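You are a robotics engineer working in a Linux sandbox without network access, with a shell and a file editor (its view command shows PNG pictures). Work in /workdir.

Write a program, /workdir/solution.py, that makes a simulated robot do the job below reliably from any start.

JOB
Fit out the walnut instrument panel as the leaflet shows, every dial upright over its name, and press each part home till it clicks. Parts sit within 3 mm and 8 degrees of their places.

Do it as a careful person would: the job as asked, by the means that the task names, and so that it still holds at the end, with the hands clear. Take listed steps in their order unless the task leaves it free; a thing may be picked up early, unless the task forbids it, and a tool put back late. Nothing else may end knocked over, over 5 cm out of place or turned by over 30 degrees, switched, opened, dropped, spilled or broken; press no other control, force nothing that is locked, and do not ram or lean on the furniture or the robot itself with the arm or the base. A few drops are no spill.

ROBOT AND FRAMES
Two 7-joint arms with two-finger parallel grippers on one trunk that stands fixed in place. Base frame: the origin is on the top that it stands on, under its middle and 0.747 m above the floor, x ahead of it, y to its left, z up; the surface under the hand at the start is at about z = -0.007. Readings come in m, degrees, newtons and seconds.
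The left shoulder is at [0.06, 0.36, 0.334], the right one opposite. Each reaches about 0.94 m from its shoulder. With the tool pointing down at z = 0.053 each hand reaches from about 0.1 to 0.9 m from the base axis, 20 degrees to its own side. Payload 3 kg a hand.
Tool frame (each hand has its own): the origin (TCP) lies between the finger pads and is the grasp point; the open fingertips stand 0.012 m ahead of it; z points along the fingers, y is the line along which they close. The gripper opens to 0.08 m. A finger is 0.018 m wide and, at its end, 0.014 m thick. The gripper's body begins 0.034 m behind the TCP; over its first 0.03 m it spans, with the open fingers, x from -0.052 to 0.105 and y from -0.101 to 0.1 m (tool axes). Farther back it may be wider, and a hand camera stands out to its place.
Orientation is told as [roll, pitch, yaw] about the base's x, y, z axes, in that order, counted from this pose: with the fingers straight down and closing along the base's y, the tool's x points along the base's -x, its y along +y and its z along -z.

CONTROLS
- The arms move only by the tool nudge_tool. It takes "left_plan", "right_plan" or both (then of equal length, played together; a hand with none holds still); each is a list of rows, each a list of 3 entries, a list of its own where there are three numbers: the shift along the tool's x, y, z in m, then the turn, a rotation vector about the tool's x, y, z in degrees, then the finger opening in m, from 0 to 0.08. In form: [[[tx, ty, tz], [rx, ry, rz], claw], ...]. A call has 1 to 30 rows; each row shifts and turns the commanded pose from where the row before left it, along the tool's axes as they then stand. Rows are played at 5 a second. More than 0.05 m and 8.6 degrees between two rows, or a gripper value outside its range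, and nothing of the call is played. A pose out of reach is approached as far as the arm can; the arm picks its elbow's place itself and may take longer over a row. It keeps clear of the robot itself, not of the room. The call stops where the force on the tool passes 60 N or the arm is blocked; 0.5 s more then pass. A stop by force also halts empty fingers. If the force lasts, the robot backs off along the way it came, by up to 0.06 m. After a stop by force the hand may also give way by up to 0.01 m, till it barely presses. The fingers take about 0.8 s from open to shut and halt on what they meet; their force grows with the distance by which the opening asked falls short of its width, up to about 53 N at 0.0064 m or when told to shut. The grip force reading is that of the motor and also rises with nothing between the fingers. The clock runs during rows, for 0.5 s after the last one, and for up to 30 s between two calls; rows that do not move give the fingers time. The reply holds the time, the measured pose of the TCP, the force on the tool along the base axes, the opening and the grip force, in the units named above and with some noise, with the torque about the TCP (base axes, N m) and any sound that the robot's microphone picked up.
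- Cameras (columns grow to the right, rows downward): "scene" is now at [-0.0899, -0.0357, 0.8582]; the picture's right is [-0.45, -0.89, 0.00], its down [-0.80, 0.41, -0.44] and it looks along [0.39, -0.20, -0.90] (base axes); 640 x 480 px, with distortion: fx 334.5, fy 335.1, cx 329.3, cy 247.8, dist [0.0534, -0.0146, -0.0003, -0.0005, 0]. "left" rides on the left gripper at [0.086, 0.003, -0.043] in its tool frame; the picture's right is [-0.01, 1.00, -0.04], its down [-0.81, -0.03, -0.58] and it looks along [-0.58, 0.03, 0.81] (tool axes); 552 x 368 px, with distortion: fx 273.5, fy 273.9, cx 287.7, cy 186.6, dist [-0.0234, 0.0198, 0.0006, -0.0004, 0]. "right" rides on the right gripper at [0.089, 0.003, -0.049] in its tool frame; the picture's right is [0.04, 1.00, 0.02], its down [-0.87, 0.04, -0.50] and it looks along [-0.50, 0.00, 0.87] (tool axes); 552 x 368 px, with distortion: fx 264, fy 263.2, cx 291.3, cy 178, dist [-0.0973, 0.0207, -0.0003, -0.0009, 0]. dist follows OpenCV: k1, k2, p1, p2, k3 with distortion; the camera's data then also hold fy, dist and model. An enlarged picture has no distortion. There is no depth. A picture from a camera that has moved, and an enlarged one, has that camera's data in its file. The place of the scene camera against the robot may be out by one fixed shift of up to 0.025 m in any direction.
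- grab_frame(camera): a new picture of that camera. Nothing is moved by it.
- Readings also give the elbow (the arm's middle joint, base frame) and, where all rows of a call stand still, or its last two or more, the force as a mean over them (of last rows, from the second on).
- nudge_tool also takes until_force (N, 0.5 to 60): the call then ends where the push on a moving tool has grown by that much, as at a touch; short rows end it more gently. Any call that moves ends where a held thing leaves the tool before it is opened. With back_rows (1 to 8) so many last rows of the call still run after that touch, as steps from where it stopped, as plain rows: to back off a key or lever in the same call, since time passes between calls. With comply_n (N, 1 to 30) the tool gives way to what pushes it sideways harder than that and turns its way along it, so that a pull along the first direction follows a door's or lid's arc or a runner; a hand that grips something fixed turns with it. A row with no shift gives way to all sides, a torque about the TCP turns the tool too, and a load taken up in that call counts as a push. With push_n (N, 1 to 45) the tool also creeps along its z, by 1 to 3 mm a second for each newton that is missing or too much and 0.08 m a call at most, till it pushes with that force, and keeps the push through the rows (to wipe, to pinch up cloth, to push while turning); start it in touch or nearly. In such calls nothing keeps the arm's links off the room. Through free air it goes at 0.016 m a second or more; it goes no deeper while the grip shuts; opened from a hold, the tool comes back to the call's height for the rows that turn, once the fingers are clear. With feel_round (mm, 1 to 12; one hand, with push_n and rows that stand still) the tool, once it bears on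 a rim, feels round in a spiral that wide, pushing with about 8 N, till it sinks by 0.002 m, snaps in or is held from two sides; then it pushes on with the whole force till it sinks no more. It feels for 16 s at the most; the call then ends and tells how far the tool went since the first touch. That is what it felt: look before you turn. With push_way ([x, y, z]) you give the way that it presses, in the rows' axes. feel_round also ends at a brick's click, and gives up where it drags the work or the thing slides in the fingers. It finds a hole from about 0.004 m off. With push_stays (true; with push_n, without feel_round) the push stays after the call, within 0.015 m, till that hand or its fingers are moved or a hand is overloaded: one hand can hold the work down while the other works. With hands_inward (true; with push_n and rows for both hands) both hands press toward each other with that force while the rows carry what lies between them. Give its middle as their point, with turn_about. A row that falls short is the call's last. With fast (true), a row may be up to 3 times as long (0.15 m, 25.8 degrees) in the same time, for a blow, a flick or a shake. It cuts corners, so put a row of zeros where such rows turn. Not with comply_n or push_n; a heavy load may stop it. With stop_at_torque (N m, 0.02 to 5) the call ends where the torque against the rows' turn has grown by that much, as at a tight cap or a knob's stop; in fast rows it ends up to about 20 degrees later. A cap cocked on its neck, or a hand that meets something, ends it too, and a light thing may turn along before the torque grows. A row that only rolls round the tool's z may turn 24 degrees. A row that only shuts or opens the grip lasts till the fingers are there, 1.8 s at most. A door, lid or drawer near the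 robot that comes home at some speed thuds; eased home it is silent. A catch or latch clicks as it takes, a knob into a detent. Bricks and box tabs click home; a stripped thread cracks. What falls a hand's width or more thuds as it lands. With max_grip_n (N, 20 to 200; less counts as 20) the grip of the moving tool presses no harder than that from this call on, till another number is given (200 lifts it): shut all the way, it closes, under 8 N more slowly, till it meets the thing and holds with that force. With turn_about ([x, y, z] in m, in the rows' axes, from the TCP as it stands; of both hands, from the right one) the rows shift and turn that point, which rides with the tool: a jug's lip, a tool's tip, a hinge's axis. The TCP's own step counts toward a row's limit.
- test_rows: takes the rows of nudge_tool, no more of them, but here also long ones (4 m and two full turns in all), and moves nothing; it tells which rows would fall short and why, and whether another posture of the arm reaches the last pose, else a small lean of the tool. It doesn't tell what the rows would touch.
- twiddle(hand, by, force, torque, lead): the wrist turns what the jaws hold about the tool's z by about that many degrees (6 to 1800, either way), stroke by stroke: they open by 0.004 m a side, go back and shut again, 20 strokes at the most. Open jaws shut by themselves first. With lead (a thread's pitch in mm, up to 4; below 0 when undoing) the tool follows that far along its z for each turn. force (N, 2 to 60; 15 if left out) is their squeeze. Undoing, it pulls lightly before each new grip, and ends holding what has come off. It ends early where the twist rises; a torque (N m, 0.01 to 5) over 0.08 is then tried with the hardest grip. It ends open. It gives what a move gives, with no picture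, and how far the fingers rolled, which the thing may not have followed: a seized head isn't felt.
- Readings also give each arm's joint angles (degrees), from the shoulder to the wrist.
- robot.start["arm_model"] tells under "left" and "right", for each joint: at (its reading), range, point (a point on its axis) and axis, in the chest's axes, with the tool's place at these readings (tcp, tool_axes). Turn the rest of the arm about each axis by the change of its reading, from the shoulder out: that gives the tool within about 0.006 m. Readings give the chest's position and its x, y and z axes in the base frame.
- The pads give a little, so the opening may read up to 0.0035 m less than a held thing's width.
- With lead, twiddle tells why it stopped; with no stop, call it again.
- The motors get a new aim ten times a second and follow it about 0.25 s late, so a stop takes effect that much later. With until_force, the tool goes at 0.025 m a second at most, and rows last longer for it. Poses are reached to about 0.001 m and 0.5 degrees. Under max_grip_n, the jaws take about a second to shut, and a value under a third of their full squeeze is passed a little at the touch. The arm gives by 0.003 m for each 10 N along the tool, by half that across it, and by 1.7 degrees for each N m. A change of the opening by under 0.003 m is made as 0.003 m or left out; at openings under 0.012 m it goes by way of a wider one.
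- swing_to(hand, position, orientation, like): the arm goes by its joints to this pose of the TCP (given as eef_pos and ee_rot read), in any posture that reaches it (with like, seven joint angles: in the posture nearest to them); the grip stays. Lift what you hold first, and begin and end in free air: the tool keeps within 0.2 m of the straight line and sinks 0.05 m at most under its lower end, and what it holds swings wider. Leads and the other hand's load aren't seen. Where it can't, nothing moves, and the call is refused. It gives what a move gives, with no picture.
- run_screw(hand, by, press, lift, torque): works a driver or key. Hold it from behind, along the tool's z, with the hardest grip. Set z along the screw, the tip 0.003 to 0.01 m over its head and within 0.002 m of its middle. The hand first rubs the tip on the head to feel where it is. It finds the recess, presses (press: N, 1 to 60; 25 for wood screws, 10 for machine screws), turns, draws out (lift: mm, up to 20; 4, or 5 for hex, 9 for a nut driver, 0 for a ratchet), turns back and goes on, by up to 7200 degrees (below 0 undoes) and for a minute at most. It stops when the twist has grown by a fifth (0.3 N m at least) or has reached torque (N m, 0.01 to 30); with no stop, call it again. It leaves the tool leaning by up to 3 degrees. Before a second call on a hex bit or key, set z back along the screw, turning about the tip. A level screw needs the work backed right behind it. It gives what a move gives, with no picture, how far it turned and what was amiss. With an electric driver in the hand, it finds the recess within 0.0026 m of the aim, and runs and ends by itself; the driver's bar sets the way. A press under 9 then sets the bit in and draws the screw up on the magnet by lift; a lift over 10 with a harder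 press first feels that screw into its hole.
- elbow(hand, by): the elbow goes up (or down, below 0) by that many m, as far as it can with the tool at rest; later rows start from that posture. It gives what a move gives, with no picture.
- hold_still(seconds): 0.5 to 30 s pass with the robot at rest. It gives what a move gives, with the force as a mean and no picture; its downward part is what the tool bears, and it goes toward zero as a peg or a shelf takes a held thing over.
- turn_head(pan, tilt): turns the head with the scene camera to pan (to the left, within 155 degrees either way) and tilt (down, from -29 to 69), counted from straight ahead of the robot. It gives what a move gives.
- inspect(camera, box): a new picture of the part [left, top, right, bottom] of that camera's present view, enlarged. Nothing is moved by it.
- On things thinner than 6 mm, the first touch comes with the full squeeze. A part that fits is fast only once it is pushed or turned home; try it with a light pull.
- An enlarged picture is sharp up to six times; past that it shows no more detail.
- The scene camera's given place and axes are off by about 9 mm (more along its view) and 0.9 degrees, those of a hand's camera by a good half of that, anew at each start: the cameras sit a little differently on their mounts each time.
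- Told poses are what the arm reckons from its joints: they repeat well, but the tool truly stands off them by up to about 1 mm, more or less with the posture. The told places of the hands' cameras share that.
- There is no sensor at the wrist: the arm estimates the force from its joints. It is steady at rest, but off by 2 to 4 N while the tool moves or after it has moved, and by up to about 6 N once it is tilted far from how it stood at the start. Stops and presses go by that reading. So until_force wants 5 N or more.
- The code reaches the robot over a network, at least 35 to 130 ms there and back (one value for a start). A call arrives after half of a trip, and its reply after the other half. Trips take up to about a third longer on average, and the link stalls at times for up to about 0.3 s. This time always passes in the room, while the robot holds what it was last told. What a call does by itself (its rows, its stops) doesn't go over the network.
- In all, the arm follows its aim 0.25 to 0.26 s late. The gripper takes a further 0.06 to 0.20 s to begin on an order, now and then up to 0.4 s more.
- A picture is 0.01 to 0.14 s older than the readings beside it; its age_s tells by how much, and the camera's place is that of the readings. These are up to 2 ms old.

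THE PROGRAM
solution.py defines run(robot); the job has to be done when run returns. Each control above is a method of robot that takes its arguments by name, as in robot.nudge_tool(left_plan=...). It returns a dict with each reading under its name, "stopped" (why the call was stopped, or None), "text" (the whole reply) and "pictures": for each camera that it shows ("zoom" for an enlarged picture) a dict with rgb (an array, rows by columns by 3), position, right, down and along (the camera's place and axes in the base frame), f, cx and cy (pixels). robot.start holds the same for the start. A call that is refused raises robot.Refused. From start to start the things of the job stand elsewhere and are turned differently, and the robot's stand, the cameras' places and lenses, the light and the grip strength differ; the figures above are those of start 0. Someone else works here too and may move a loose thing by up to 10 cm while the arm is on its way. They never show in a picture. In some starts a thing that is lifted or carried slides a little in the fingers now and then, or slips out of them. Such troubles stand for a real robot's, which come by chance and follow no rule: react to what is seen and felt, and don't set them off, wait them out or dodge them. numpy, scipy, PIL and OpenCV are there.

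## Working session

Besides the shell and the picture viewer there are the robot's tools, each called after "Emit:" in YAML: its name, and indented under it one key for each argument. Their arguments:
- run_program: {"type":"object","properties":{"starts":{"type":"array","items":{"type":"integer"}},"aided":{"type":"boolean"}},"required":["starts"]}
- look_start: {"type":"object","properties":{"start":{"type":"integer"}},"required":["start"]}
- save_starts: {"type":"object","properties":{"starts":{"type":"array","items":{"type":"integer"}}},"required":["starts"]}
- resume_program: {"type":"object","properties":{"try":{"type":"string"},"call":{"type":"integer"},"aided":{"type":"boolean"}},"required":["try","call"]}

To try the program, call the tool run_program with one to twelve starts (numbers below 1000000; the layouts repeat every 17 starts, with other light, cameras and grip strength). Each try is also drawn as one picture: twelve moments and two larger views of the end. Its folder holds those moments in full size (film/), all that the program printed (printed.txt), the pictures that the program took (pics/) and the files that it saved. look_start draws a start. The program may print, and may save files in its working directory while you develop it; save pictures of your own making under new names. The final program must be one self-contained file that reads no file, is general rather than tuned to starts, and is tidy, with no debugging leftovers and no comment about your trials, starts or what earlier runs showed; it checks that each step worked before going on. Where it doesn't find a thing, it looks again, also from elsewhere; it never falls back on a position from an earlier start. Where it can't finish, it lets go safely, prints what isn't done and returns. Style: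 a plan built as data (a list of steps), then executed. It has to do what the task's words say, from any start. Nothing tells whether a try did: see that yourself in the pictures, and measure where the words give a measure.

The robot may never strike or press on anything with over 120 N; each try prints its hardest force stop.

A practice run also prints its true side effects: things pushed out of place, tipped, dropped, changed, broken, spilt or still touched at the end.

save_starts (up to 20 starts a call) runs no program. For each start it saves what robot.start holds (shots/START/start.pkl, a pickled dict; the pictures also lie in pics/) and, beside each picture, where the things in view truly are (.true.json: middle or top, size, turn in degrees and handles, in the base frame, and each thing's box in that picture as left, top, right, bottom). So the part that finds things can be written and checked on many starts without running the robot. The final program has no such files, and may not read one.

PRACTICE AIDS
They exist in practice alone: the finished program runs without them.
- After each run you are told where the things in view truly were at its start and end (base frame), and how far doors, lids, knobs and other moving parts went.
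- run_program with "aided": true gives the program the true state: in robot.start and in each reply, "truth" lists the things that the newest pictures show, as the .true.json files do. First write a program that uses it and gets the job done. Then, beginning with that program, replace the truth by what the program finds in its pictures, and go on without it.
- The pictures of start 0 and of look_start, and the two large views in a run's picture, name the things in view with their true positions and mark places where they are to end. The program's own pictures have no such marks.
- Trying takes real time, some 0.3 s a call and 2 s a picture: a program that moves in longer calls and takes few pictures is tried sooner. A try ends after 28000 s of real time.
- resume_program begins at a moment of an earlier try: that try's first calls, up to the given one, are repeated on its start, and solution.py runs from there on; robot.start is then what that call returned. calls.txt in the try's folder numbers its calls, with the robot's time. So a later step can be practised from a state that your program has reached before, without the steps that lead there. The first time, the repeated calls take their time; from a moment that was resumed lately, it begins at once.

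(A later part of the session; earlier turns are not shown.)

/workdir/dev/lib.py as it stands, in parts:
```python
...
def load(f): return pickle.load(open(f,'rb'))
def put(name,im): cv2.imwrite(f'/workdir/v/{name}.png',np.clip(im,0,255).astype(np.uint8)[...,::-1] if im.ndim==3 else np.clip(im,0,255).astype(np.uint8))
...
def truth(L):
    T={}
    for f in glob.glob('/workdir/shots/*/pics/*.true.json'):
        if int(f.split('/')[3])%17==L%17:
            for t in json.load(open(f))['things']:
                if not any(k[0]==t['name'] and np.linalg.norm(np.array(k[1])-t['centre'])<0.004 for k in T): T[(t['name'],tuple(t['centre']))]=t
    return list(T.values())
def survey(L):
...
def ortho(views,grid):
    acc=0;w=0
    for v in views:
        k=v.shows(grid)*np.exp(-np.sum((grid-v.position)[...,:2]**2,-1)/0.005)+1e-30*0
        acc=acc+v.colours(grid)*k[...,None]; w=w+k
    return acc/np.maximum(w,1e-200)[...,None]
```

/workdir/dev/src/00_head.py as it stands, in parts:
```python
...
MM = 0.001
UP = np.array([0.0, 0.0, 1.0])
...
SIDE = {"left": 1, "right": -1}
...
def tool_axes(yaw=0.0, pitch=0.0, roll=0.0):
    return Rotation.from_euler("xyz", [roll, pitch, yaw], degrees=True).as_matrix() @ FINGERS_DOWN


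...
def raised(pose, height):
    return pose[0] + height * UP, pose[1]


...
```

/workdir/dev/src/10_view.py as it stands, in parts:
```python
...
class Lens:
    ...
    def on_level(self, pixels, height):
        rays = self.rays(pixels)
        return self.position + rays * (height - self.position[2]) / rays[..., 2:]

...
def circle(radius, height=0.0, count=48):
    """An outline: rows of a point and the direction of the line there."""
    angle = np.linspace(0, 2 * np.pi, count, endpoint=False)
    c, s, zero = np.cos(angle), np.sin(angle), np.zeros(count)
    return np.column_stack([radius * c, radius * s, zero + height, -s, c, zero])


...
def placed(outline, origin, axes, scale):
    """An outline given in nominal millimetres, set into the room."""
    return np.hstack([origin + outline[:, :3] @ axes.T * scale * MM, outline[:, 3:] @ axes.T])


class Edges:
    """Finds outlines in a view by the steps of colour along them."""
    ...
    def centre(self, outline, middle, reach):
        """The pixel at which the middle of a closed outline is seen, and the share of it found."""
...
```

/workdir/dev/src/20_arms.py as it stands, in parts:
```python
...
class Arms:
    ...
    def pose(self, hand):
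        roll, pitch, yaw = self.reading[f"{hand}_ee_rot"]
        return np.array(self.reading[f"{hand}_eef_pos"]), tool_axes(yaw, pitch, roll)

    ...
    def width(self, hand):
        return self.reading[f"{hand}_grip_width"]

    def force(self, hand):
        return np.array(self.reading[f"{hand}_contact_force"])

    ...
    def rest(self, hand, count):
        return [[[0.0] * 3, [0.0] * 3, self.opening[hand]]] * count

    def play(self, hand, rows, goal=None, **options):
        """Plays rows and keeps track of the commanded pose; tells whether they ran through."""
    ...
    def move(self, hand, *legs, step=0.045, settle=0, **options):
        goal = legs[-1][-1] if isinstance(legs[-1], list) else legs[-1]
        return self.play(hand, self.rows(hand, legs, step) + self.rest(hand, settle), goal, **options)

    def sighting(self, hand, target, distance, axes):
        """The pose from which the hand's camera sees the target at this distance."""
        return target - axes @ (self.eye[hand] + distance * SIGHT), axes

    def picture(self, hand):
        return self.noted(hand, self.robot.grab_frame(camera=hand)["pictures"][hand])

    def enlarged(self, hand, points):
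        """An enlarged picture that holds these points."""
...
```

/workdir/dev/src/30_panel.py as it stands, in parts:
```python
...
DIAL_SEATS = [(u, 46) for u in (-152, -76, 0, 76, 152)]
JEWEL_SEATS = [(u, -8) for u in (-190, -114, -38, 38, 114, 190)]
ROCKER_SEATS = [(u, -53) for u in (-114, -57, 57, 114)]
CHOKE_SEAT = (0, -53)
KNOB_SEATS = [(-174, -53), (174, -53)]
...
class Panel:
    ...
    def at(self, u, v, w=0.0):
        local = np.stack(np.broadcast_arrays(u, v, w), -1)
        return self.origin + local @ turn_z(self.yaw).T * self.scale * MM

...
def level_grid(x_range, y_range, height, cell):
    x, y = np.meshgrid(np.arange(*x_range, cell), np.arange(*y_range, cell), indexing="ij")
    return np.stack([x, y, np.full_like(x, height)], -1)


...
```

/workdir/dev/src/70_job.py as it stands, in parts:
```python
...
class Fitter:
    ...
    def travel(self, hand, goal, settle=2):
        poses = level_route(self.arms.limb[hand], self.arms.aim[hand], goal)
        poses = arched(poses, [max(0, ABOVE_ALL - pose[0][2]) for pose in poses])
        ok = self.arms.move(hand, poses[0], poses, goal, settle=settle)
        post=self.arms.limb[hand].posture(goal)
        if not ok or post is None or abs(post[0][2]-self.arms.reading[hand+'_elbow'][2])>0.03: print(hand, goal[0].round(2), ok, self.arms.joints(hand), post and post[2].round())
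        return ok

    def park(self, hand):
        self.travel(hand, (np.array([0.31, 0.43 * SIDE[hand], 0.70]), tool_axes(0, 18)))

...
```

```bash
cd /workdir && cat dev/src/30_panel.py dev/src/35_stereo.py dev/src/40_room.py dev/src/70_job.py dev/x2.py dev/lib.py dev/build.sh
```

```text
# ---------------------------------------------------------------- the panel
# Measures of the kit are nominal millimetres; all of them share one scale, which is measured.
# On the panel, u runs to the right, v towards the dials' tops and w up from its face.

PANEL_SIZE = (440, 170)
PANEL_HEIGHT = 70.6
DIAL_SEATS = [(u, 46) for u in (-152, -76, 0, 76, 152)]
JEWEL_SEATS = [(u, -8) for u in (-190, -114, -38, 38, 114, 190)]
ROCKER_SEATS = [(u, -53) for u in (-114, -57, 57, 114)]
CHOKE_SEAT = (0, -53)
KNOB_SEATS = [(-174, -53), (174, -53)]
HOLES = {**dict.fromkeys(DIAL_SEATS, circle(26.25)), **dict.fromkeys(JEWEL_SEATS, circle(5.75, count=32)),
         **dict.fromkeys(ROCKER_SEATS, rectangle(18.9, 28.5, count=10)), CHOKE_SEAT: circle(7.25, count=32)}


@dataclass
class Panel:
    origin: np.ndarray
    yaw: float
    scale: float

    @property
    def table(self):
        return self.origin[2] - PANEL_HEIGHT * self.scale * MM

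    def at(self, u, v, w=0.0):
        local = np.stack(np.broadcast_arrays(u, v, w), -1)
        return self.origin + local @ turn_z(self.yaw).T * self.scale * MM

    def local(self, points):
        return (points - self.origin) @ turn_z(self.yaw) / (self.scale * MM)

    def rim(self, seat):
        return placed(HOLES[seat], self.at(*seat), turn_z(self.yaw), self.scale)


def level_grid(x_range, y_range, height, cell):
    x, y = np.meshgrid(np.arange(*x_range, cell), np.arange(*y_range, cell), indexing="ij")
    return np.stack([x, y, np.full_like(x, height)], -1)


def spot_panel(view):
    """The panel's rough place in one view, by the red of its wood round the dials' holes, and a score."""
    cell, height = 0.003, 0.065
    grid = level_grid((0.0, 0.75), (-0.85, 0.85), height, cell)
    colours = view.colours(grid, 0.8)
    red = (colours[..., 0] - colours[..., 1]) / (colours[..., 0] + colours[..., 1] + 10)
    red = np.clip(red - cv2.GaussianBlur(red, (0, 0), 12), -0.05, 0.05) * view.shows(grid)
    red = (red + np.random.default_rng(0).normal(0, 0.003, red.shape)).astype(np.float32)
    window = level_grid((-0.15, 0.15), (-0.27, 0.27), 0.0, cell)
    best = (-1.0, None)
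    for yaw, scale in itertools.product(np.arange(-114, -65, 2.0), np.arange(0.86, 1.17, 0.025)):
        u, v, _ = np.moveaxis(Panel(np.zeros(3), yaw, scale).local(window), -1, 0)
        wood = (np.abs(u) < PANEL_SIZE[0] / 2) & (np.abs(v) < PANEL_SIZE[1] / 2)
        for seat in DIAL_SEATS:
            wood &= np.hypot(u - seat[0], v - seat[1]) > 25
        wood = wood.astype(np.float32)
        scores = cv2.matchTemplate(red, wood - cv2.GaussianBlur(wood, (0, 0), 12), cv2.TM_CCOEFF_NORMED)
        at = np.unravel_index(scores.argmax(), scores.shape)
        if scores[at] > best[0]:
            best = float(scores[at]), Panel(grid[at] - window[0, 0], yaw, scale)
    return best


def sight_holes(view, panel, doubt):
    """Where the view shows each hole, given a panel whose place may be out by `doubt` metres."""
    seats = [seat for seat in HOLES if view.shows(panel.rim(seat)[:, :3], 6).all()]
    if len(seats) < 3:
        return []
    edges = Edges(view)
    middle = np.mean([panel.at(*seat) for seat in seats], 0)
    size = view.pixel_size(middle)
    shift, _ = Edges(view, 1.5).slide(np.vstack([panel.rim(seat)[::2] for seat in seats]), min(doubt / size, 36))
    offset = view.on_level(view.project(middle) + shift, middle[2]) - middle
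    near = Panel(panel.origin + offset, panel.yaw, panel.scale)
    found = [(seat, *edges.centre(near.rim(seat), near.at(*seat), 1 + doubt / size / 5)) for seat in seats]
    return [(seat, pixel) for seat, pixel, share in found if share > 0.5]


def adjust(panel, mounts, views, doubt):
    """Fits the panel's place and scale and the cameras' mounts to the holes that the views show."""
    sightings = [(view, sight_holes(view, panel, doubt)) for view in views]
    sightings = [(view, *map(np.array, zip(*found))) for view, found in sightings if found]
    if not sightings:
        raise Trouble("the panel's holes cannot be made out")

    def unpack(values):
        return Panel(values[:3], values[3], values[4]), dict(zip(HANDS, values[5:].reshape(2, 6)))

    def misses(values):
        trial, mount = unpack(values)
        result = [values[5:] / np.tile([0.02] * 3 + [0.04] * 3, 2), [(values[2] - 0.065) / 0.1]]
        for view, seats, pixels in sightings:
            view.correct(mount[view.hand])
            points = trial.at(*seats.T)
            size = view.pixel_size(points.mean(0)) / MM
            result.append(((view.project(points) - pixels) * size / np.hypot(1, size)).ravel())
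        return np.concatenate(result)

    start = np.r_[panel.origin, panel.yaw, panel.scale, mounts["left"], mounts["right"]]
    fit = least_squares(misses, start, loss="soft_l1", f_scale=0.2, x_scale="jac")
    fit = least_squares(misses, fit.x, loss="cauchy", f_scale=0.3, x_scale="jac")
    panel, found = unpack(fit.x)
    mounts.update(found)
    for view in views:
        view.correct(mounts[view.hand])
    hands = np.concatenate([[view.hand] * 2 * len(seats) for view, seats, _ in sightings])
    good = np.abs(fit.fun[13:]) < 0.5
    return panel, {hand: int(good[hands == hand].sum() // 2) for hand in HANDS}


# ---------------------------------------------------------------- what stands on the bench

def contrast(view):
    """The picture's fine detail, whatever the exposure."""
    light = np.log(view.smooth(0.8) + 25)
    return light - cv2.GaussianBlur(light, (0, 0), 2.5)


def pixel_grid(view):
    return np.stack(np.meshgrid(*map(np.arange, view.size)), -1).astype(float)


def edge_points(view, others, table):
    """Points in the room for the edges of a view: each at the height where the other views agree."""
    rays = view.rays(pixel_grid(view))
    detail = contrast(view)
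    energy = np.sqrt(cv2.blur((detail ** 2).mean(-1), (3, 3)))
    usable = ndimage.binary_erosion(view.past_fingers(rays), iterations=6) & (rays[..., 2] < -0.5)
    usable &= energy > max(0.012, 2.5 * np.median(energy))
    rows, columns = (2 * index for index in np.nonzero(usable[::2, ::2]))
    down, across = (step.ravel() for step in np.mgrid[-4:5:2, -4:5:2])
    window = rows[:, None] + down, columns[:, None] + across
    patch = unit(detail[window].reshape(len(rows), -1))
    fan = rays[rows[:, None] + [0, 1, 0], columns[:, None] + [0, 0, 1]]
    fan = fan / -fan[..., 2:]
    above = view.position[2] - table
    drops = 1 / np.linspace(1 / (above + 0.02), 1 / (above - 0.33), 110)
    scores = np.full((len(others), len(drops), len(rows)), np.nan, np.float32)
    for score, other in zip(scores, others):
        image = contrast(other)
        shown = ndimage.binary_erosion(other.past_fingers(other.rays(pixel_grid(other))), iterations=5).astype(np.float32)
        for index, drop in enumerate(drops):
            pixels = other.project(view.position + fan * drop).astype(np.float32)
            inside = look_up(shown, pixels[:, 0]) > 0.5
            middle, below, beside = np.moveaxis(pixels[inside, :, None], 1, 0)
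            seen = look_up(image, middle + down[:, None] * (below - middle) + across[:, None] * (beside - middle))
            score[index, inside] = np.einsum("ij,ij->i", unit(seen.reshape(len(seen), 75)), patch[inside])
    ranked = -np.sort(-np.nan_to_num(scores, nan=0.45), axis=0)
    merit = ranked[:3].mean(0)
    best = merit.argmax(0)
    rival = np.where(np.abs(np.arange(len(drops))[:, None] - best) > 4, merit, -1).max(0)
    sure = (merit.max(0) > 0.7) & (1 - merit.max(0) < 0.7 * (1 - rival))
    return (view.position + fan[:, 0] * drops[best, None])[sure]


def standing_points(views, table):
    """Points on whatever rises above the table, each found from at least two views."""
    clouds = []
    for view in views:
        others = sorted(views, key=lambda other: np.linalg.norm(other.position - view.position))
        others = [other for other in others if np.linalg.norm(other.position - view.position) > 0.03][:4]
        points = edge_points(view, others, table)
        clouds.append(points[points[:, 2] > table + 0.012])
    points = np.vstack(clouds)
    counts = [cKDTree(cloud).query_ball_point(points, 0.01, return_length=True) for cloud in clouds]
    return points[(np.array(counts) >= 3).sum(0) >= 2]


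# ---------------------------------------------------------------- free room

def hand_boxes(eye, opening):
    """The gripper as boxes (low corner, high corner) in tool axes, mirrored in y."""
    y = opening / 2
    return np.array([[[-0.009, y, -0.008], [0.009, y + 0.015, 0.012]],
                     [[-0.0105, y + 0.008, -0.017], [0.0105, y + 0.021, -0.008]],
                     [[-0.0105, y + 0.01, -0.035], [0.0105, y + 0.027, -0.017]],
                     [[-0.022, 0, -0.115], [0.022, 0.103, -0.034]],
                     [[-0.053, 0, -0.11], [0, 0.018, -0.044]],
                     [[0, 0, -0.11], [eye[0] + 0.028, 0.021, eye[2] + 0.008]],
                     [[-0.07, 0, -0.29], [0.07, 0.085, -0.108]]])


def clearance(points, pose, boxes, posture=None):
    """The least distance from the points to the gripper and, given its posture, the forearm."""
    local = (points - pose[0]) @ pose[1]
    local[:, 1] = np.abs(local[:, 1])
    local = local[(np.abs(local[:, 0]) < 0.17) & (local[:, 1] < 0.15) & (local[:, 2] < 0.12)][:, None]
    outside = np.maximum(boxes[:, 0] - local, local - boxes[:, 1])
    gaps = np.linalg.norm(np.maximum(outside, 0), axis=-1) + np.minimum(outside.max(-1, initial=-1), 0)
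    least = gaps.min(initial=0.04)
    if posture is not None:
        elbow, wrist, _ = posture
        aside = 0.055 * unit(np.cross(UP, elbow - wrist))
        balls = [wrist + share * (elbow - wrist) + side * aside
                 for share in np.linspace(0, 1, 8) for side in ((-1, 0, 1) if share < 0.35 else (0,))]
        tall = points[points[:, 2] > min(wrist[2], elbow[2]) - 0.11]
        least = min(least, np.linalg.norm(tall[:, None] - balls, axis=-1).min(initial=1) - 0.07)
    return float(least)


def level_route(limb, start, goal):
    """Poses from start to goal that keep off the arm's own shoulder and turn the way the wrist allows."""
    ends = np.array([limb.flange(pose) - limb.shoulder for pose in (start, goal)])[:, :2]
    angles = np.array([tool_angles(pose[1]) for pose in (start, goal)])
    easy = -45 * np.sign(limb.shoulder[1])
    angles[:, 0] = easy + wrap(angles[:, 0] - np.degrees(np.arctan2(ends[:, 1], ends[:, 0])) - easy)
    count = int(max(np.linalg.norm(ends[1] - ends[0]) / 0.015, np.ptp(angles, axis=0).max() / 6)) + 2
    radii = np.minimum(np.linalg.norm(ends, axis=1), 0.34)
    poses = []
    for share in np.linspace(0, 1, count):
        blend = np.array([1 - share, share])
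        spot = blend @ ends
        spot = unit(spot) * max(np.linalg.norm(spot), blend @ radii)
        yaw, pitch, roll = blend @ angles
        axes = tool_axes(yaw + np.degrees(np.arctan2(spot[1], spot[0])), pitch, roll)
        position = np.r_[limb.shoulder[:2] + spot + limb.length * axes[:2, 2], blend @ [start[0][2], goal[0][2]]]
        poses.append((position, axes))
    return poses


def arched(poses, lifts):
    """The poses raised into one arch that gives each at least its lift."""
    heights = np.array([pose[0][2] for pose in poses])
    needed = ndimage.maximum_filter1d(np.where(np.array(lifts) > 0, heights + lifts, 0), 5)
    needed = np.maximum(needed, heights)
    arch = np.minimum(np.maximum.accumulate(needed), np.maximum.accumulate(needed[::-1])[::-1])
    return [raised(pose, lift) for pose, lift in zip(poses, arch - heights)]


# ---------------------------------------------------------------- the work

ABOVE_ALL = 0.38


class Fitter:
    def __init__(self, robot):
        self.arms = Arms(robot)
        self.panel = None
        self.views = []

    def travel(self, hand, goal, settle=2):
        poses = level_route(self.arms.limb[hand], self.arms.aim[hand], goal)
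        poses = arched(poses, [max(0, ABOVE_ALL - pose[0][2]) for pose in poses])
        ok = self.arms.move(hand, poses[0], poses, goal, settle=settle)
        post=self.arms.limb[hand].posture(goal)
        if not ok or post is None or abs(post[0][2]-self.arms.reading[hand+'_elbow'][2])>0.03: print(hand, goal[0].round(2), ok, self.arms.joints(hand), post and post[2].round())
        return ok

    def park(self, hand):
        self.travel(hand, (np.array([0.31, 0.43 * SIDE[hand], 0.70]), tool_axes(0, 18)))

    def within_reach(self, hand, pose, radius=0.6):
        limb = self.arms.limb[hand]
        out = (limb.flange(pose) - limb.shoulder) * [1, 1, 0]
        return pose[0] + unit(out) * np.clip(np.linalg.norm(out), 0.3, radius) - out, pose[1]

    def survey(self):
        arms = self.arms
        spots = []
        for hand in sorted(HANDS, key=lambda hand: -SIDE[hand] * arms.pose(hand)[0][1]):
            self.park(hand)
            self.views.append(arms.picture(hand))
            spots.append(spot_panel(self.views[-1]))
        score, panel = max(spots, key=lambda spot: spot[0])
        print(round(score,2), panel)
        self.panel = panel
        self.wide, self.near, self.cal = {}, {}, []
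        for hand in HANDS:
            side = -SIDE[hand]
            self.wide[hand], self.near[hand] = [], []
            for u, v, pitch in ((360, -70, 22), (260, -70, 22), (260, 30, 20), (360, 30, 20), (360, 130, 12), (260, 130, 12)):
                axes = tool_axes(panel.yaw + 90, pitch)
                eye = panel.at(side * u, v) * [1, 1, 0] + 0.54 * UP
                self.travel(hand, self.within_reach(hand, (eye - axes @ arms.eye[hand], axes)))
                self.wide[hand].append(arms.picture(hand))
                middle = 1.25 * v + 35
                self.near[hand].append(arms.enlarged(hand, panel.at(side * np.array([150, 500, 150, 500]), middle + np.array([-150, -150, 150, 150]), -40)))
            shoulder = arms.limb[hand].shoulder
            middle = min((-90, 0, 90), key=lambda u: abs(np.linalg.norm((panel.at(u, 0) - shoulder)[:2]) - 0.45))
            corners = panel.at(middle + np.array([-125, 125, -125, 125]), np.array([-85, -85, 85, 85]))
            for turn, pitch, distance in ((-50, 22, 0.42), (10, 10, 0.4), (70, 22, 0.42)):
                axes = tool_axes(panel.yaw + 90 + side * turn, pitch)
                self.travel(hand, self.within_reach(hand, arms.sighting(hand, panel.at(middle, 0), distance, axes), 0.68))
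                self.cal.append(arms.enlarged(hand, corners))
            for turn in (80, 15, -50):
                pose = self.within_reach(hand,(panel.at(middle, -30, 0) + 0.09 * UP, tool_axes(panel.yaw + 90 + side * turn, 0)),0.74)
                if not arms.move(hand, pose, settle=2): print('short', arms.reading['text'][-330:-100])
                self.cal.append(arms.picture(hand))
                self.cal.append(arms.enlarged(hand, panel.at(middle + np.array([-85, 85, -85, 85]), np.array([-75, -75, 20, 20]))))
            self.park(hand)
import pickle
def run(robot):
    f=Fitter(robot); f.survey()
    D=lambda L:[v.__dict__ for v in L]
    st={k:v for k,v in robot.start.items()}
    pickle.dump(dict(start=st,panel=f.panel.__dict__,top=D(f.views),wide={h:D(v) for h,v in f.wide.items()},near={h:D(v) for h,v in f.near.items()},cal=D(f.cal)),open('survey.pkl','wb'))
import glob,pickle,json,os,time,sys
for _f in sorted(glob.glob('/workdir/dev/src/*.py')): exec(compile(open(_f).read(),_f,'exec'))
np.set_printoptions(precision=4,suppress=True,linewidth=170)
def load(f): return pickle.load(open(f,'rb'))
def put(name,im): cv2.imwrite(f'/workdir/v/{name}.png',np.clip(im,0,255).astype(np.uint8)[...,::-1] if im.ndim==3 else np.clip(im,0,255).astype(np.uint8))
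def tile(ims,cols):
    H=max(i.shape[0] for i in ims); W=max(i.shape[1] for i in ims)
    M=np.zeros((H*-(-len(ims)//cols),W*cols,3),np.uint8)
    for k,i in enumerate(ims): M[k//cols*H:k//cols*H+i.shape[0],k%cols*W:k%cols*W+i.shape[1]]=np.clip(i if i.ndim==3 else i[...,None],0,255)
    return M
def mk(d):
    v=View.__new__(View); v.__dict__.update(d); return v
def last(): return sorted(glob.glob('/workdir/runs/*'))[-1]
def truth(L):
    T={}
    for f in glob.glob('/workdir/shots/*/pics/*.true.json'):
        if int(f.split('/')[3])%17==L%17:
            for t in json.load(open(f))['things']:
                if not any(k[0]==t['name'] and np.linalg.norm(np.array(k[1])-t['centre'])<0.004 for k in T): T[(t['name'],tuple(t['centre']))]=t
    return list(T.values())
def survey(L):
    d=load(glob.glob(f'/workdir/runs/01[123]_start{L}/survey.pkl')[0])
    for k in ('top','cal'): d[k]=[mk(v) for v in d[k]]
    for k in ('wide','near'): d[k]={h:[mk(v) for v in vs] for h,vs in d[k].items()}
    c=f'/workdir/v/cal{L}.pkl'
    if not os.path.exists(c):
        panel=Panel(**d['panel']); mounts={h:np.zeros(6) for h in HANDS}; log=[]
        high=d['cal'][0:3]+d['cal'][9:12]
        for doubt in (0.02,0.006,0.002):
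            panel,n=adjust(panel,mounts,high+(sum(d['near'].values(),[]) if doubt<0.01 else []),doubt); log.append(list(n.values()))
        m0={h:m.copy() for h,m in mounts.items()}; p0=panel
        for doubt in (0.004,0.0015):
            panel,n=adjust(panel,mounts,d['cal']+sum(d['near'].values(),[]),doubt); log.append(list(n.values()))
        print(L,log,'d',((panel.origin-p0.origin)*1000).round(1),[((mounts[h]-m0[h])[:3]*1000).round(1).tolist() for h in HANDS])
        pickle.dump((panel.__dict__,mounts),open(c,'wb'))
    p,d['mounts']=load(c); d['panel']=Panel(**p)
    for v in d['top']+d['cal']+sum(d['wide'].values(),[])+sum(d['near'].values(),[]): v.correct(d['mounts'][v.hand])
    return d
def ortho(views,grid):
    acc=0;w=0
    for v in views:
        k=v.shows(grid)*np.exp(-np.sum((grid-v.position)[...,:2]**2,-1)/0.005)+1e-30*0
        acc=acc+v.colours(grid)*k[...,None]; w=w+k
    return acc/np.maximum(w,1e-200)[...,None]
#!/bin/bash
cd /workdir; cat dev/src/*.py "$@" > solution.py; python3 -m py_compile solution.py && rm -rf __pycache__
```

View /workdir/start0/pics/000_scene.png

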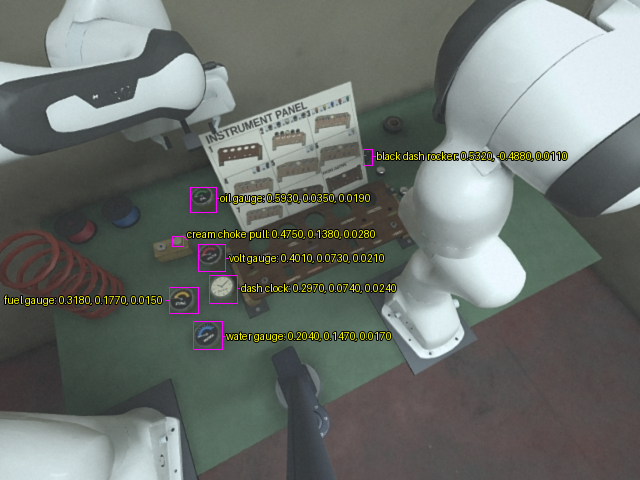

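```bash
cd /workdir && ls runs/004_start2 runs/012_start2 runs/012_start2/film v | head -150; python3 - <<'E'
exec(open('/workdir/dev/lib.py').read())
for t in truth(2): print(t)
E
```

```text
runs/004_start2:
a.pkl
a.png
b.pkl
b.png
c.pkl
c.png
calls.txt
d.pkl
d.png
e.pkl
e.png
f.pkl
f.png
film
film.png
pics
printed.txt
solution.py
z1.pkl
z1.png
z2.pkl
z2.png
z3.pkl
z3.png
z4.pkl
z4.png
z5.pkl
z5.png
z6.pkl
z6.png
z7.pkl
z7.png
z8.pkl
z8.png
z9.pkl
z9.png
za.pkl
za.png
zb.pkl
zb.png
zc.pkl
zc.png

runs/012_start2:
calls.txt
film
film.png
pics
printed.txt
solution.py
survey.pkl

runs/012_start2/film:
00_0s.png
01_9s.png
02_21s.png
03_26s.png
04_38s.png
05_45s.png
06_56s.png
07_61s.png
08_73s.png
09_79s.png
10_91s.png
11_91s.png

v:
a.png
b.png
cal0.pkl
cal1.pkl
cal10.pkl
cal11.pkl
cal12.pkl
cal13.pkl
cal14.pkl
cal15.pkl
cal16.pkl
cal2.pkl
cal3.pkl
cal4.pkl
cal5.pkl
cal6.pkl
cal7.pkl
cal8.pkl
cal9.pkl
pts0.pkl
pts14.pkl
pts6.pkl
sc0.png
sc1.png
sc2.png
{'name': 'cream choke pull', 'centre': [0.537, 0.379, 0.027], 'size': [0.021, 0.021, 0.045], 'yaw': 19.0, 'tilt': 0, 'foot_top_z': [0.005, 0.049], 'box': [139, 67, 152, 80]}
{'name': 'fuel gauge', 'centre': [0.318, 0.433, 0.016], 'size': [0.054, 0.054, 0.037], 'yaw': -60.0, 'tilt': 0, 'foot_top_z': [-0.003, 0.035], 'box': [60, 167, 96, 201]}
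{'name': 'oil gauge', 'centre': [0.204, 0.362, 0.02], 'size': [0.054, 0.054, 0.045], 'yaw': -64.0, 'tilt': 0, 'foot_top_z': [-0.003, 0.042], 'box': [77, 237, 115, 273]}
{'name': 'dash clock', 'centre': [0.216, 0.291, 0.023], 'size': [0.054, 0.054, 0.052], 'yaw': -72.0, 'tilt': 0, 'foot_top_z': [-0.003, 0.049], 'box': [120, 239, 158, 276]}
{'name': 'water gauge', 'centre': [0.463, 0.321, 0.018], 'size': [0.054, 0.054, 0.041], 'yaw': -100.0, 'tilt': 0, 'foot_top_z': [-0.003, 0.038], 'box': [150, 105, 183, 140]}
{'name': 'volt gauge', 'centre': [0.34, 0.331, 0.021], 'size': [0.054, 0.054, 0.048], 'yaw': -87.0, 'tilt': 0, 'foot_top_z': [-0.003, 0.046], 'box': [121, 166, 157, 203]}
{'name': 'green warning jewel', 'centre': [0.325, -0.323, 0.021], 'size': [0.017, 0.017, 0.032], 'yaw': -152.0, 'tilt': 0, 'foot_top_z': [0.005, 0.036], 'box': [513, 276, 525, 287]}
{'name': 'red warning jewel', 'centre': [0.362, -0.327, 0.021], 'size': [0.017, 0.017, 0.032], 'yaw': 54.0, 'tilt': 0, 'foot_top_z': [0.005, 0.036], 'box': [519, 255, 530, 266]}
{'name': 'blue warning jewel', 'centre': [0.367, -0.285, 0.021], 'size': [0.017, 0.017, 0.032], 'yaw': 19.0, 'tilt': 0, 'foot_top_z': [0.005, 0.036], 'box': [494, 247, 505, 257]}
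{'name': 'yellow warning jewel', 'centre': [0.33, -0.281, 0.021], 'size': [0.017, 0.017, 0.032], 'yaw': -29.0, 'tilt': 0, 'foot_top_z': [0.005, 0.036], 'box': [488, 267, 499, 278]}
{'name': 'orange warning jewel', 'centre': [0.358, -0.368, 0.021], 'size': [0.017, 0.017, 0.032], 'yaw': -35.0, 'tilt': 0, 'foot_top_z': [0.005, 0.036], 'box': [544, 264, 555, 275]}
{'name': 'green warning jewel', 'centre': [0.321, -0.364, 0.021], 'size': [0.017, 0.017, 0.032], 'yaw': -143.0, 'tilt': 0, 'foot_top_z': [0.005, 0.036], 'box': [538, 285, 550, 296]}
{'name': 'black dash rocker', 'centre': [0.431, -0.242, 0.013], 'size': [0.021, 0.032, 0.031], 'yaw': -91.0, 'tilt': 0, 'foot_top_z': [-0.003, 0.028], 'box': [470, 202, 488, 224]}
{'name': 'red dash rocker', 'centre': [0.431, -0.293, 0.013], 'size': [0.021, 0.032, 0.031], 'yaw': -107.0, 'tilt': 0, 'foot_top_z': [-0.003, 0.028], 'box': [498, 208, 519, 231]}
{'name': 'black dash rocker', 'centre': [0.422, -0.362, 0.013], 'size': [0.021, 0.032, 0.031], 'yaw': -61.0, 'tilt': 0, 'foot_top_z': [-0.003, 0.028], 'box': [538, 222, 559, 245]}
{'name': 'black dash rocker', 'centre': [0.522, -0.253, 0.013], 'size': [0.021, 0.032, 0.031], 'yaw': -118.0, 'tilt': 0, 'foot_top_z': [-0.003, 0.028], 'box': [483, 154, 505, 178]}
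```

```bash
cd /workdir && cat dev/mont.py && python3 dev/mont.py v/a.png 3 runs/004_start2/z[1-9abc].png
```

```text
import sys,cv2,numpy as np
# usage: mont.py out cols [r] files
out,cols=sys.argv[1],int(sys.argv[2]); fs=sys.argv[3:]; r=False; sc=1
if fs[0]=='r': r=True; fs=fs[1:]
if fs[0].startswith('s='): sc=float(fs[0][2:]); fs=fs[1:]
ims=[cv2.imread(f) for f in fs]
if r: ims=[i[::-1,::-1] for i in ims]
if sc!=1: ims=[cv2.resize(i,None,fx=sc,fy=sc,interpolation=cv2.INTER_AREA if sc<1 else cv2.INTER_CUBIC) for i in ims]
H=max(i.shape[0] for i in ims); W=max(i.shape[1] for i in ims)
rows=-(-len(ims)//cols); M=np.zeros((H*rows,W*cols,3),np.uint8)
for k,i in enumerate(ims): M[k//cols*H:k//cols*H+i.shape[0],k%cols*W:k%cols*W+i.shape[1]]=i
cv2.imwrite(out,M)
```

View /workdir/v/a.png

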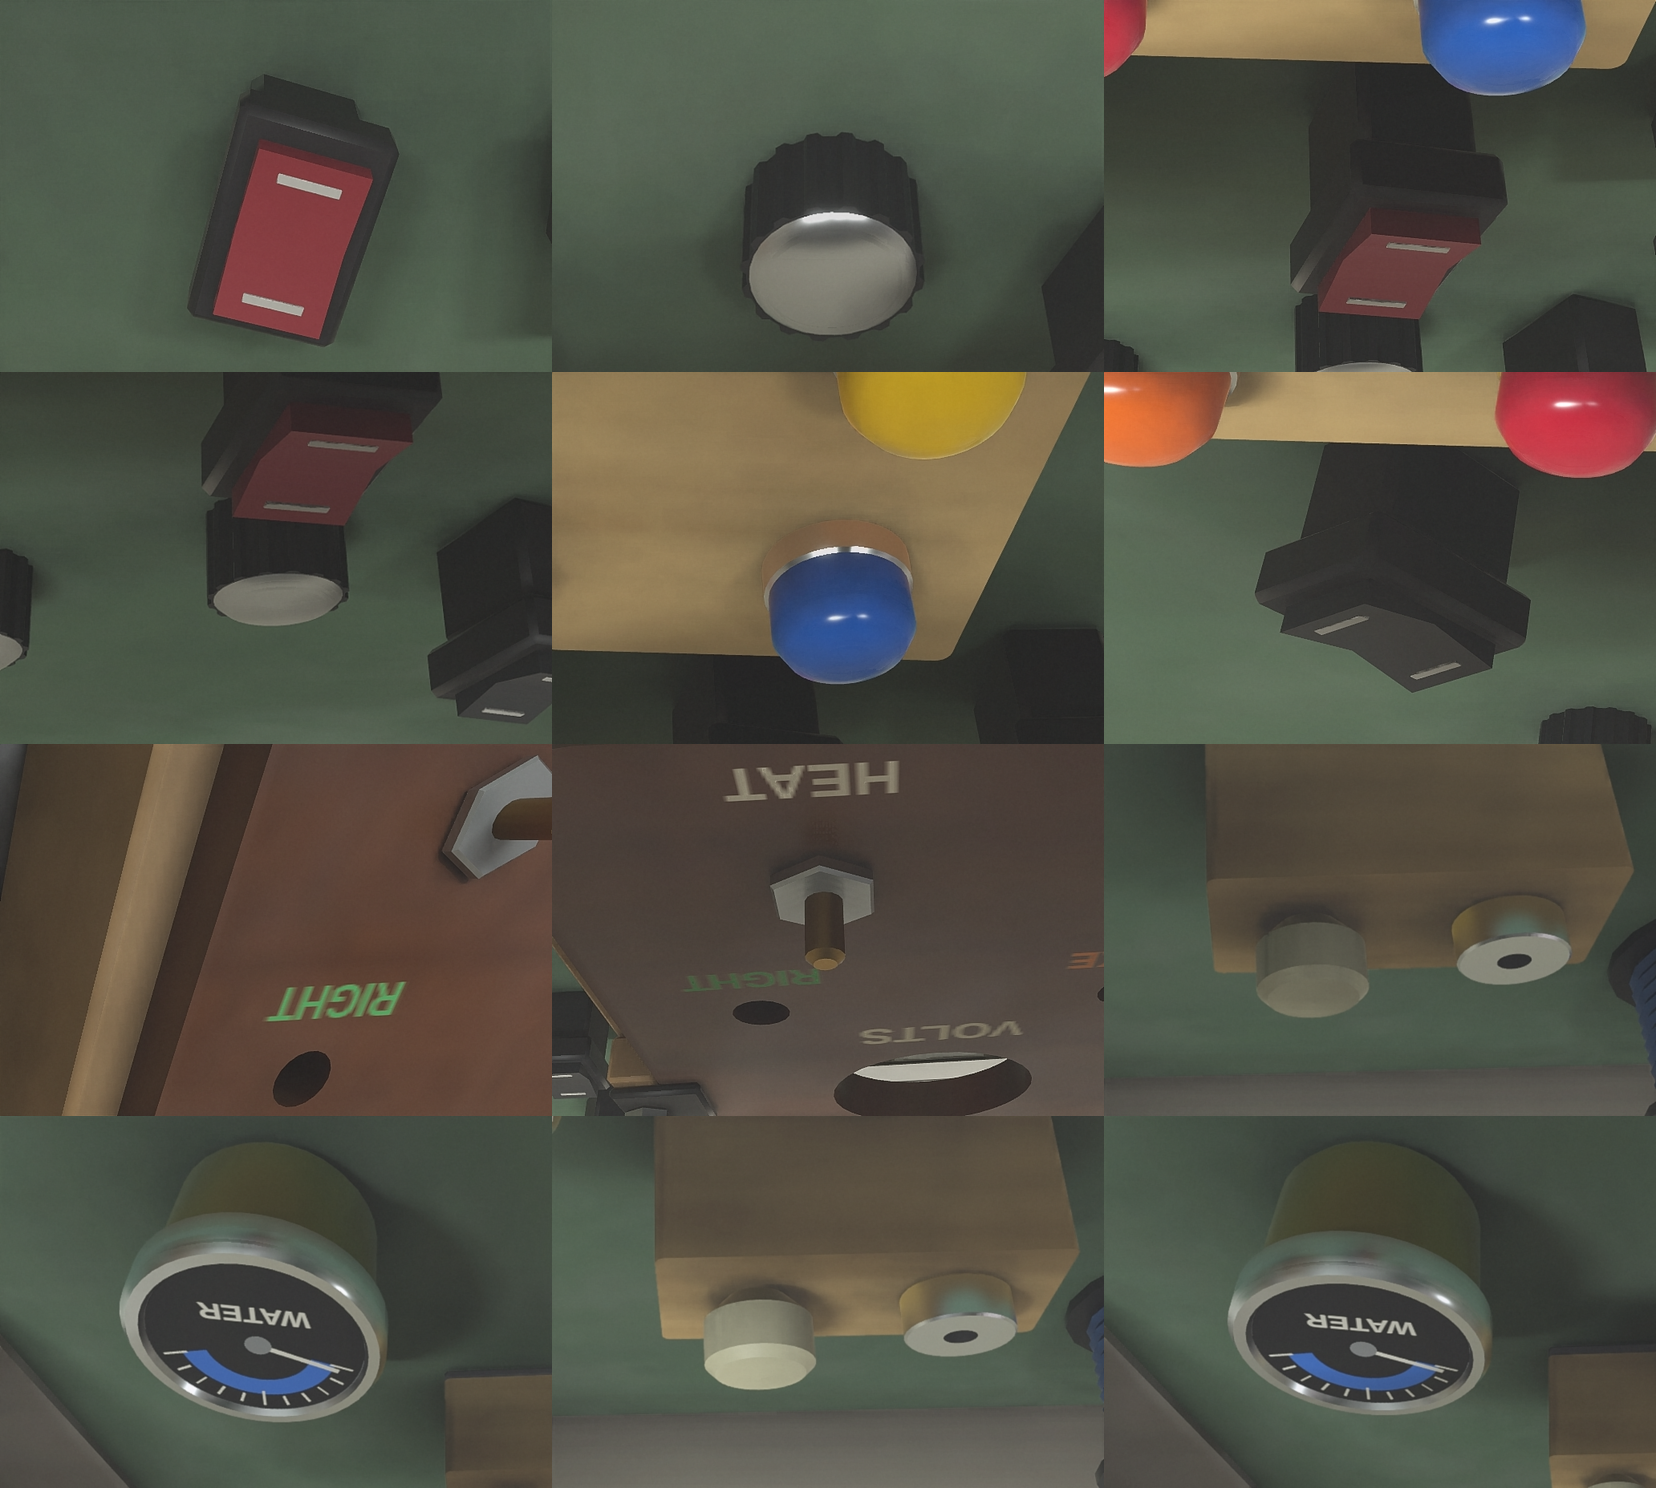

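```bash
cd /workdir && python3 - <<'E'
exec(open('/workdir/dev/lib.py').read())
p,m=load('v/cal2.pkl'); print(p,m)
for L in range(17):
    p,m=load(f'v/cal{L}.pkl'); print(L,p['origin'],round(p['yaw'],2),round(p['scale'],4), [(t['name'][:14],t['centre']) for t in truth(L) if 'knob' in t['name'] or 'ferr' in t['name'] or 'leaf' in t['name']])
E
cat runs/004_start2/printed.txt | head -30; cat runs/004_start2/solution.py | tail -40
```

```text
{'origin': array([0.304 , 0.0144, 0.0633]), 'yaw': np.float64(-87.31880661547328), 'scale': np.float64(0.9322036475441803)} {'left': array([ 0.0036,  0.0044, -0.0021, -0.0025, -0.0036,  0.0014]), 'right': array([-0.0017, -0.0023, -0.006 , -0.0031,  0.0037,  0.0032])}
0 [ 0.3096 -0.2168  0.0695] -90.95 1.0813 [('chrome choke f', [0.48, 0.181, 0.032]), ('fluted dash kn', [0.366, -0.529, 0.003])]
1 [ 0.319  -0.1872  0.0611] -86.33 0.9543 [('fluted dash kn', [0.607, -0.458, 0.002]), ('fluted dash kn', [0.527, -0.531, 0.002])]
2 [0.304  0.0144 0.0633] -87.32 0.9322 []
3 [ 0.2927 -0.2382  0.0645] -87.15 0.9761 [('chrome choke f', [0.272, 0.092, 0.031]), ('fluted dash kn', [0.556, -0.553, 0.005])]
4 [0.2865 0.1378 0.0753] -92.61 1.0816 [('chrome choke f', [0.454, 0.571, 0.038])]
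5 [ 0.2968 -0.1383  0.0682] -83.99 0.9778 []
6 [0.3104 0.1796 0.0621] -92.21 0.9741 [('chrome choke f', [0.494, 0.446, 0.029])]
7 [0.33   0.0098 0.0645] -85.39 1.012 []
8 [ 0.3305 -0.1854  0.0672] -89.1 1.0791 [('chrome choke f', [0.536, 0.045, 0.029]), ('fluted dash kn', [0.586, -0.515, 0.0])]
9 [0.3375 0.1844 0.072 ] -95.05 1.0649 [('chrome choke f', [0.656, 0.503, 0.035])]
10 [ 0.3066 -0.2064  0.0599] -83.75 0.9457 [('chrome choke f', [0.561, 0.106, 0.025]), ('fluted dash kn', [0.59, -0.502, 0.0])]
11 [ 0.3251 -0.2866  0.0651] -89.99 0.9635 [('chrome choke f', [0.58, 0.026, 0.031]), ('fluted dash kn', [0.527, -0.517, 0.005])]
12 [0.3267 0.012  0.0698] -87.54 1.0683 [('chrome choke f', [0.356, 0.387, 0.034])]
13 [ 0.3092 -0.1782  0.0632] -88.07 1.0361 []
14 [ 0.348  -0.177   0.0696] -83.16 0.998 [('chrome choke f', [0.327, 0.109, 0.033])]
15 [ 0.3072 -0.1752  0.0713] -87.7 1.0767 [('chrome choke f', [0.481, 0.163, 0.033]), ('fluted dash kn', [0.587, -0.477, 0.005])]
16 [ 0.2949 -0.2166  0.071 ] -92.01 1.0304 [('chrome choke f', [0.508, 0.214, 0.036]), ('fluted dash kn', [0.424, -0.488, 0.008])]
        r=s.r.inspect(camera=cam,box=box); s.save(name,r['pictures']['zoom']); return r
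    def grab(s,cam,name):
        r=s.r.grab_frame(camera=cam); s.save(name,r['pictures'][cam]); return r
def project(pic,P):
    d=np.atleast_2d(P)-pic['position']; x=d@pic['right']/(d@pic['along']); y=d@pic['down']/(d@pic['along'])
    if 'dist' in pic:
        k1,k2,p1,p2,k3=pic['dist']; r2=x*x+y*y; g=1+k1*r2+k2*r2*r2
        x,y=x*g+2*p1*x*y+p2*(r2+2*x*x),y*g+p1*(r2+2*y*y)+2*p2*x*y
    return np.c_[pic['f']*x+pic['cx'],pic.get('fy',pic['f'])*y+pic['cy']]
def zoom_at(b,cam,pic,P,size,name):
    u,v=project(pic,np.array(P))[0]; h=max(31,size/2*pic['f']/((np.array(P)-pic['position'])@pic['along']))
    try: return b.zoom(cam,[max(0,u-1.5*h),max(0,v-h),min(552,u+1.5*h),min(368,v+h)],name)
    except Exception as e: print(name,e)
def run(robot):
    b=Bot(robot)
    r=b.move('right',[0.46,-0.29,0.11],(0,0,0))
    p=b.grab('right','a')['pictures']['right']
    zoom_at(b,'right',p,[0.431,-0.293,0.015],0.05,'z1')
    zoom_at(b,'right',p,[0.50,-0.295,0.01],0.04,'z2')
    r=b.move('right',[0.36,-0.3,0.09],(0,-20,0))
    p=b.grab('right','b')['pictures']['right']
    zoom_at(b,'right',p,[0.431,-0.293,0.015],0.05,'z3')
    zoom_at(b,'right',p,[0.50,-0.295,0.01],0.04,'z4')
    zoom_at(b,'right',p,[0.367,-0.285,0.025],0.04,'z5')
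    zoom_at(b,'right',p,[0.422,-0.362,0.015],0.05,'z6')
    r=b.move('right',[0.36,-0.3,0.15],(0,0,0))
    r=b.move('right',[0.30,-0.145,0.11],(0,15,0))
    p=b.grab('right','c')['pictures']['right']
    zoom_at(b,'right',p,[0.283,-0.148,0.06],0.06,'z7')
    r=b.move('right',[0.27,-0.145,0.12],(0,-25,0))
    p=b.grab('right','d')['pictures']['right']
    zoom_at(b,'right',p,[0.283,-0.148,0.06],0.06,'z8')
    r=b.move('left',[0.46,0.36,0.12],(0,-25,0))
    p=b.grab('left','e')['pictures']['left']
    zoom_at(b,'left',p,[0.537,0.39,0.03],0.07,'z9')
    zoom_at(b,'left',p,[0.463,0.321,0.02],0.08,'za')
    r=b.move('left',[0.36,0.36,0.12],(0,-35,0))
    p=b.grab('left','f')['pictures']['left']
    zoom_at(b,'left',p,[0.537,0.39,0.03],0.07,'zb')
    zoom_at(b,'left',p,[0.463,0.321,0.02],0.08,'zc')
```

```bash
cd /workdir && python3 - <<'E'
exec(open('/workdir/dev/lib.py').read())
d=survey(2); P=d['panel']
g=level_grid((0.1,0.72),(-0.6,0.6),P.table+0.03,0.0008)
im=ortho(sum(d['near'].values(),[])+d['cal'][0:3]+d['cal'][9:12],g)
put('a',im[::-1,::-1])
E
```

```text
(no output)
```

View /workdir/v/a.png

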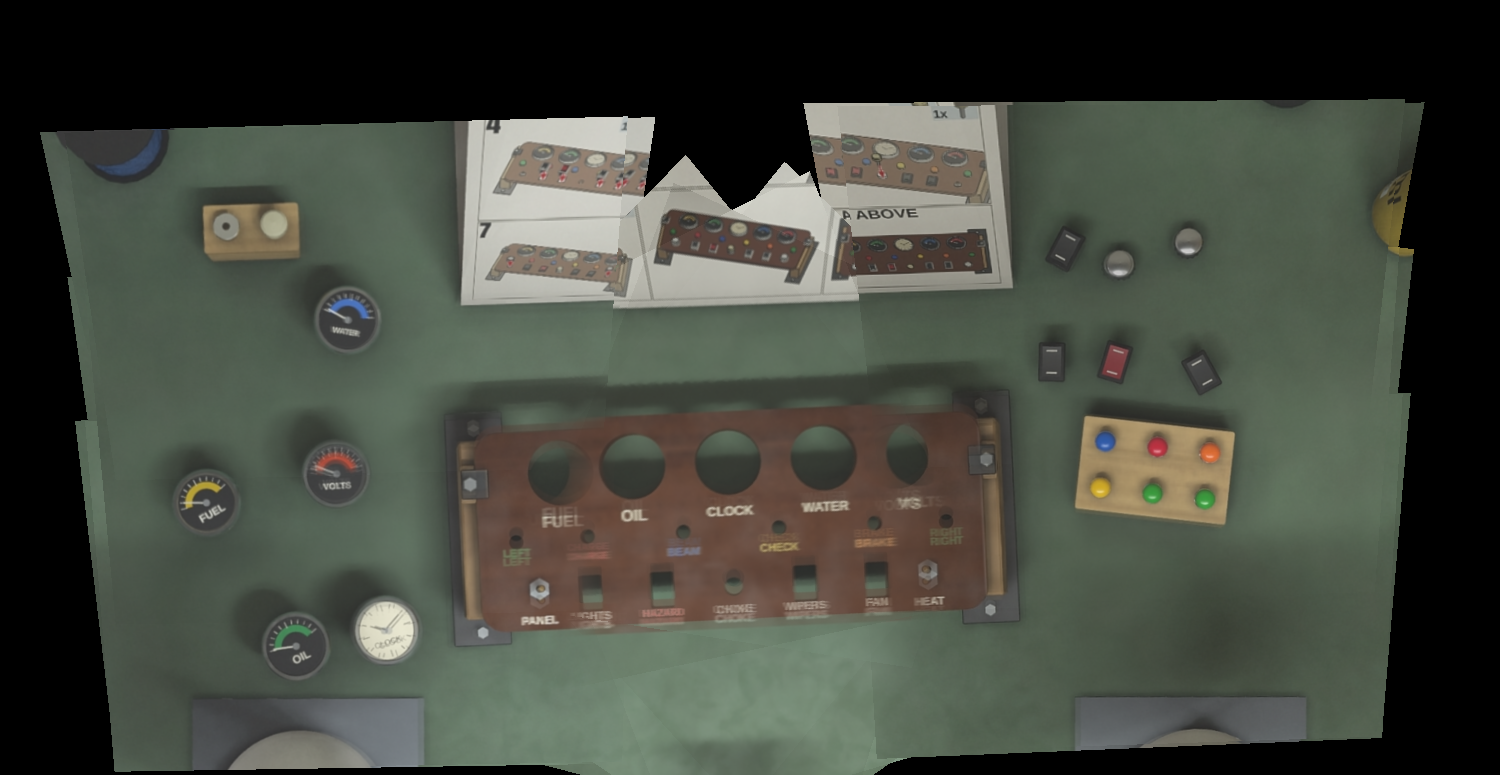

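```bash
cd /workdir && cat > dev/x3.py <<'E'
import pickle
def run(robot):
    f=Fitter(robot); A=f.arms
    P=Panel(np.array([0.304,0.0144,0.0633]),-87.3188,0.9322); s=P.scale
    A.mount={'left': np.array([ 0.0036,  0.0044, -0.0021, -0.0025, -0.0036,  0.0014]), 'right': np.array([-0.0017, -0.0023, -0.006 , -0.0031,  0.0037,  0.0032])}
    out={}
    def keep(n,v):
        out[n]=v.__dict__; cv2.imwrite(n+'.png',v.rgb[::-1,::-1,::-1]); pickle.dump(out,open('views.pkl','wb'))
    def say(tag,h,ref=0):
        r=A.reading
        print(tag,'t',r['time'],'p',((A.pose(h)[0]-ref)*1000).round(1),r[h+'_ee_rot'],'F',A.force(h),'w',A.width(h),r[h+'_grip_force'],'stop',r['stopped'],{k:v for k,v in r.items() if not k.startswith(('left_','right_','chest','head','pictures','text','time','stopped','truth','left joints','right joints'))})
    cube=np.array(list(itertools.product((-1,1),repeat=3)))
    for h in ('left','right'): f.park(h)
    jobs=[('gauge','left',(0.340,0.331),52,9,27,DIAL_SEATS[1],42,90,0.078),
          ('jewel','right',(0.367,-0.285),42,14,0,JEWEL_SEATS[3],18,0,0.034),
          ('rocker','right',(0.431,-0.242),33,10,0,ROCKER_SEATS[2],22,0,0.04),
          ('ferrule','left',(0.539,0.420),49,8,10.5,CHOKE_SEAT,18,90,0.04),
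          ('pull','left',(0.537,0.379),56,12,0,CHOKE_SEAT,44,90,0.04),
          ('knob','right',(0.5096,-0.295),17.8,12,11.5,KNOB_SEATS[1],25,0,0.044)]
    for name,h,xy,top,depth,rad,seat,below,yaw,op in jobs:
        o='left' if h=='right' else 'right'
        yaw*=-SIDE[h]
        T=np.r_[xy,P.table+top*s*MM]
        A.opening[h]=op
        ax=tool_axes(yaw)
        f.travel(h,(T+0.045*UP,ax))
        v=A.enlarged(h,T+cube*(0.035 if name=='gauge' else 0.02)); keep(name+'_0',v)
        if rad:
            px,share=Edges(v,1.5).centre(placed(circle(rad),T,np.eye(3),s),T,40)
            N=v.on_level(px,T[2]); print(name,'refined',((N-T)*1000).round(1),share); T=N
        G=T+(0.012-depth*s*MM)*UP
        A.move(h,(G,ax),step=0.02,settle=1); say('at',h,G)
        A.opening[h]=0; A.play(h,A.rest(h,1),(G,ax)); say('shut',h,G)
        keep(name+'_1',A.picture(h))
        A.move(h,(G+0.08*UP,ax),step=0.02); say('lift',h,G)
        S=np.array([0.56,0,0.45]); f.travel(h,(S,tool_axes(36*SIDE[h])))
        f.travel(o,A.sighting(o,S-0.025*UP,0.24,tool_axes(36*SIDE[h],-66)))
        keep(name+'_2',A.enlarged(o,S-0.025*UP+cube*0.03)); out[name+'_tcp']=A.pose(h)
        f.park(o)
        H=P.at(*seat,below+depth+8)+0.012*UP; ax=tool_axes(yaw+(P.yaw+91 if name=='rocker' else 0))
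        f.travel(h,(H,ax)); ref=P.at(*seat); say('over',h,ref)
        keep(name+'_3',A.picture(h))
        ok=A.move(h,(P.at(*seat,-2)+0.012*UP,ax),step=0.005,until_force=8); say('down',h,ref)
        A.play(h,A.rest(h,10),push_n=45,feel_round=4); say('feel',h,ref)
        A.play(h,A.rest(h,10),push_n=45); say('push',h,ref)
        A.opening[h]=op; A.play(h,A.rest(h,1)); say('open',h,ref)
        A.move(h,raised(A.aim[h],0.045),step=0.02,settle=2)
        keep(name+'_4',A.enlarged(h,P.at(*seat,10)+cube*(0.035 if name=='gauge' else 0.02)))
        f.park(h)
E
dev/build.sh dev/x3.py
```

```text
(no output)
```

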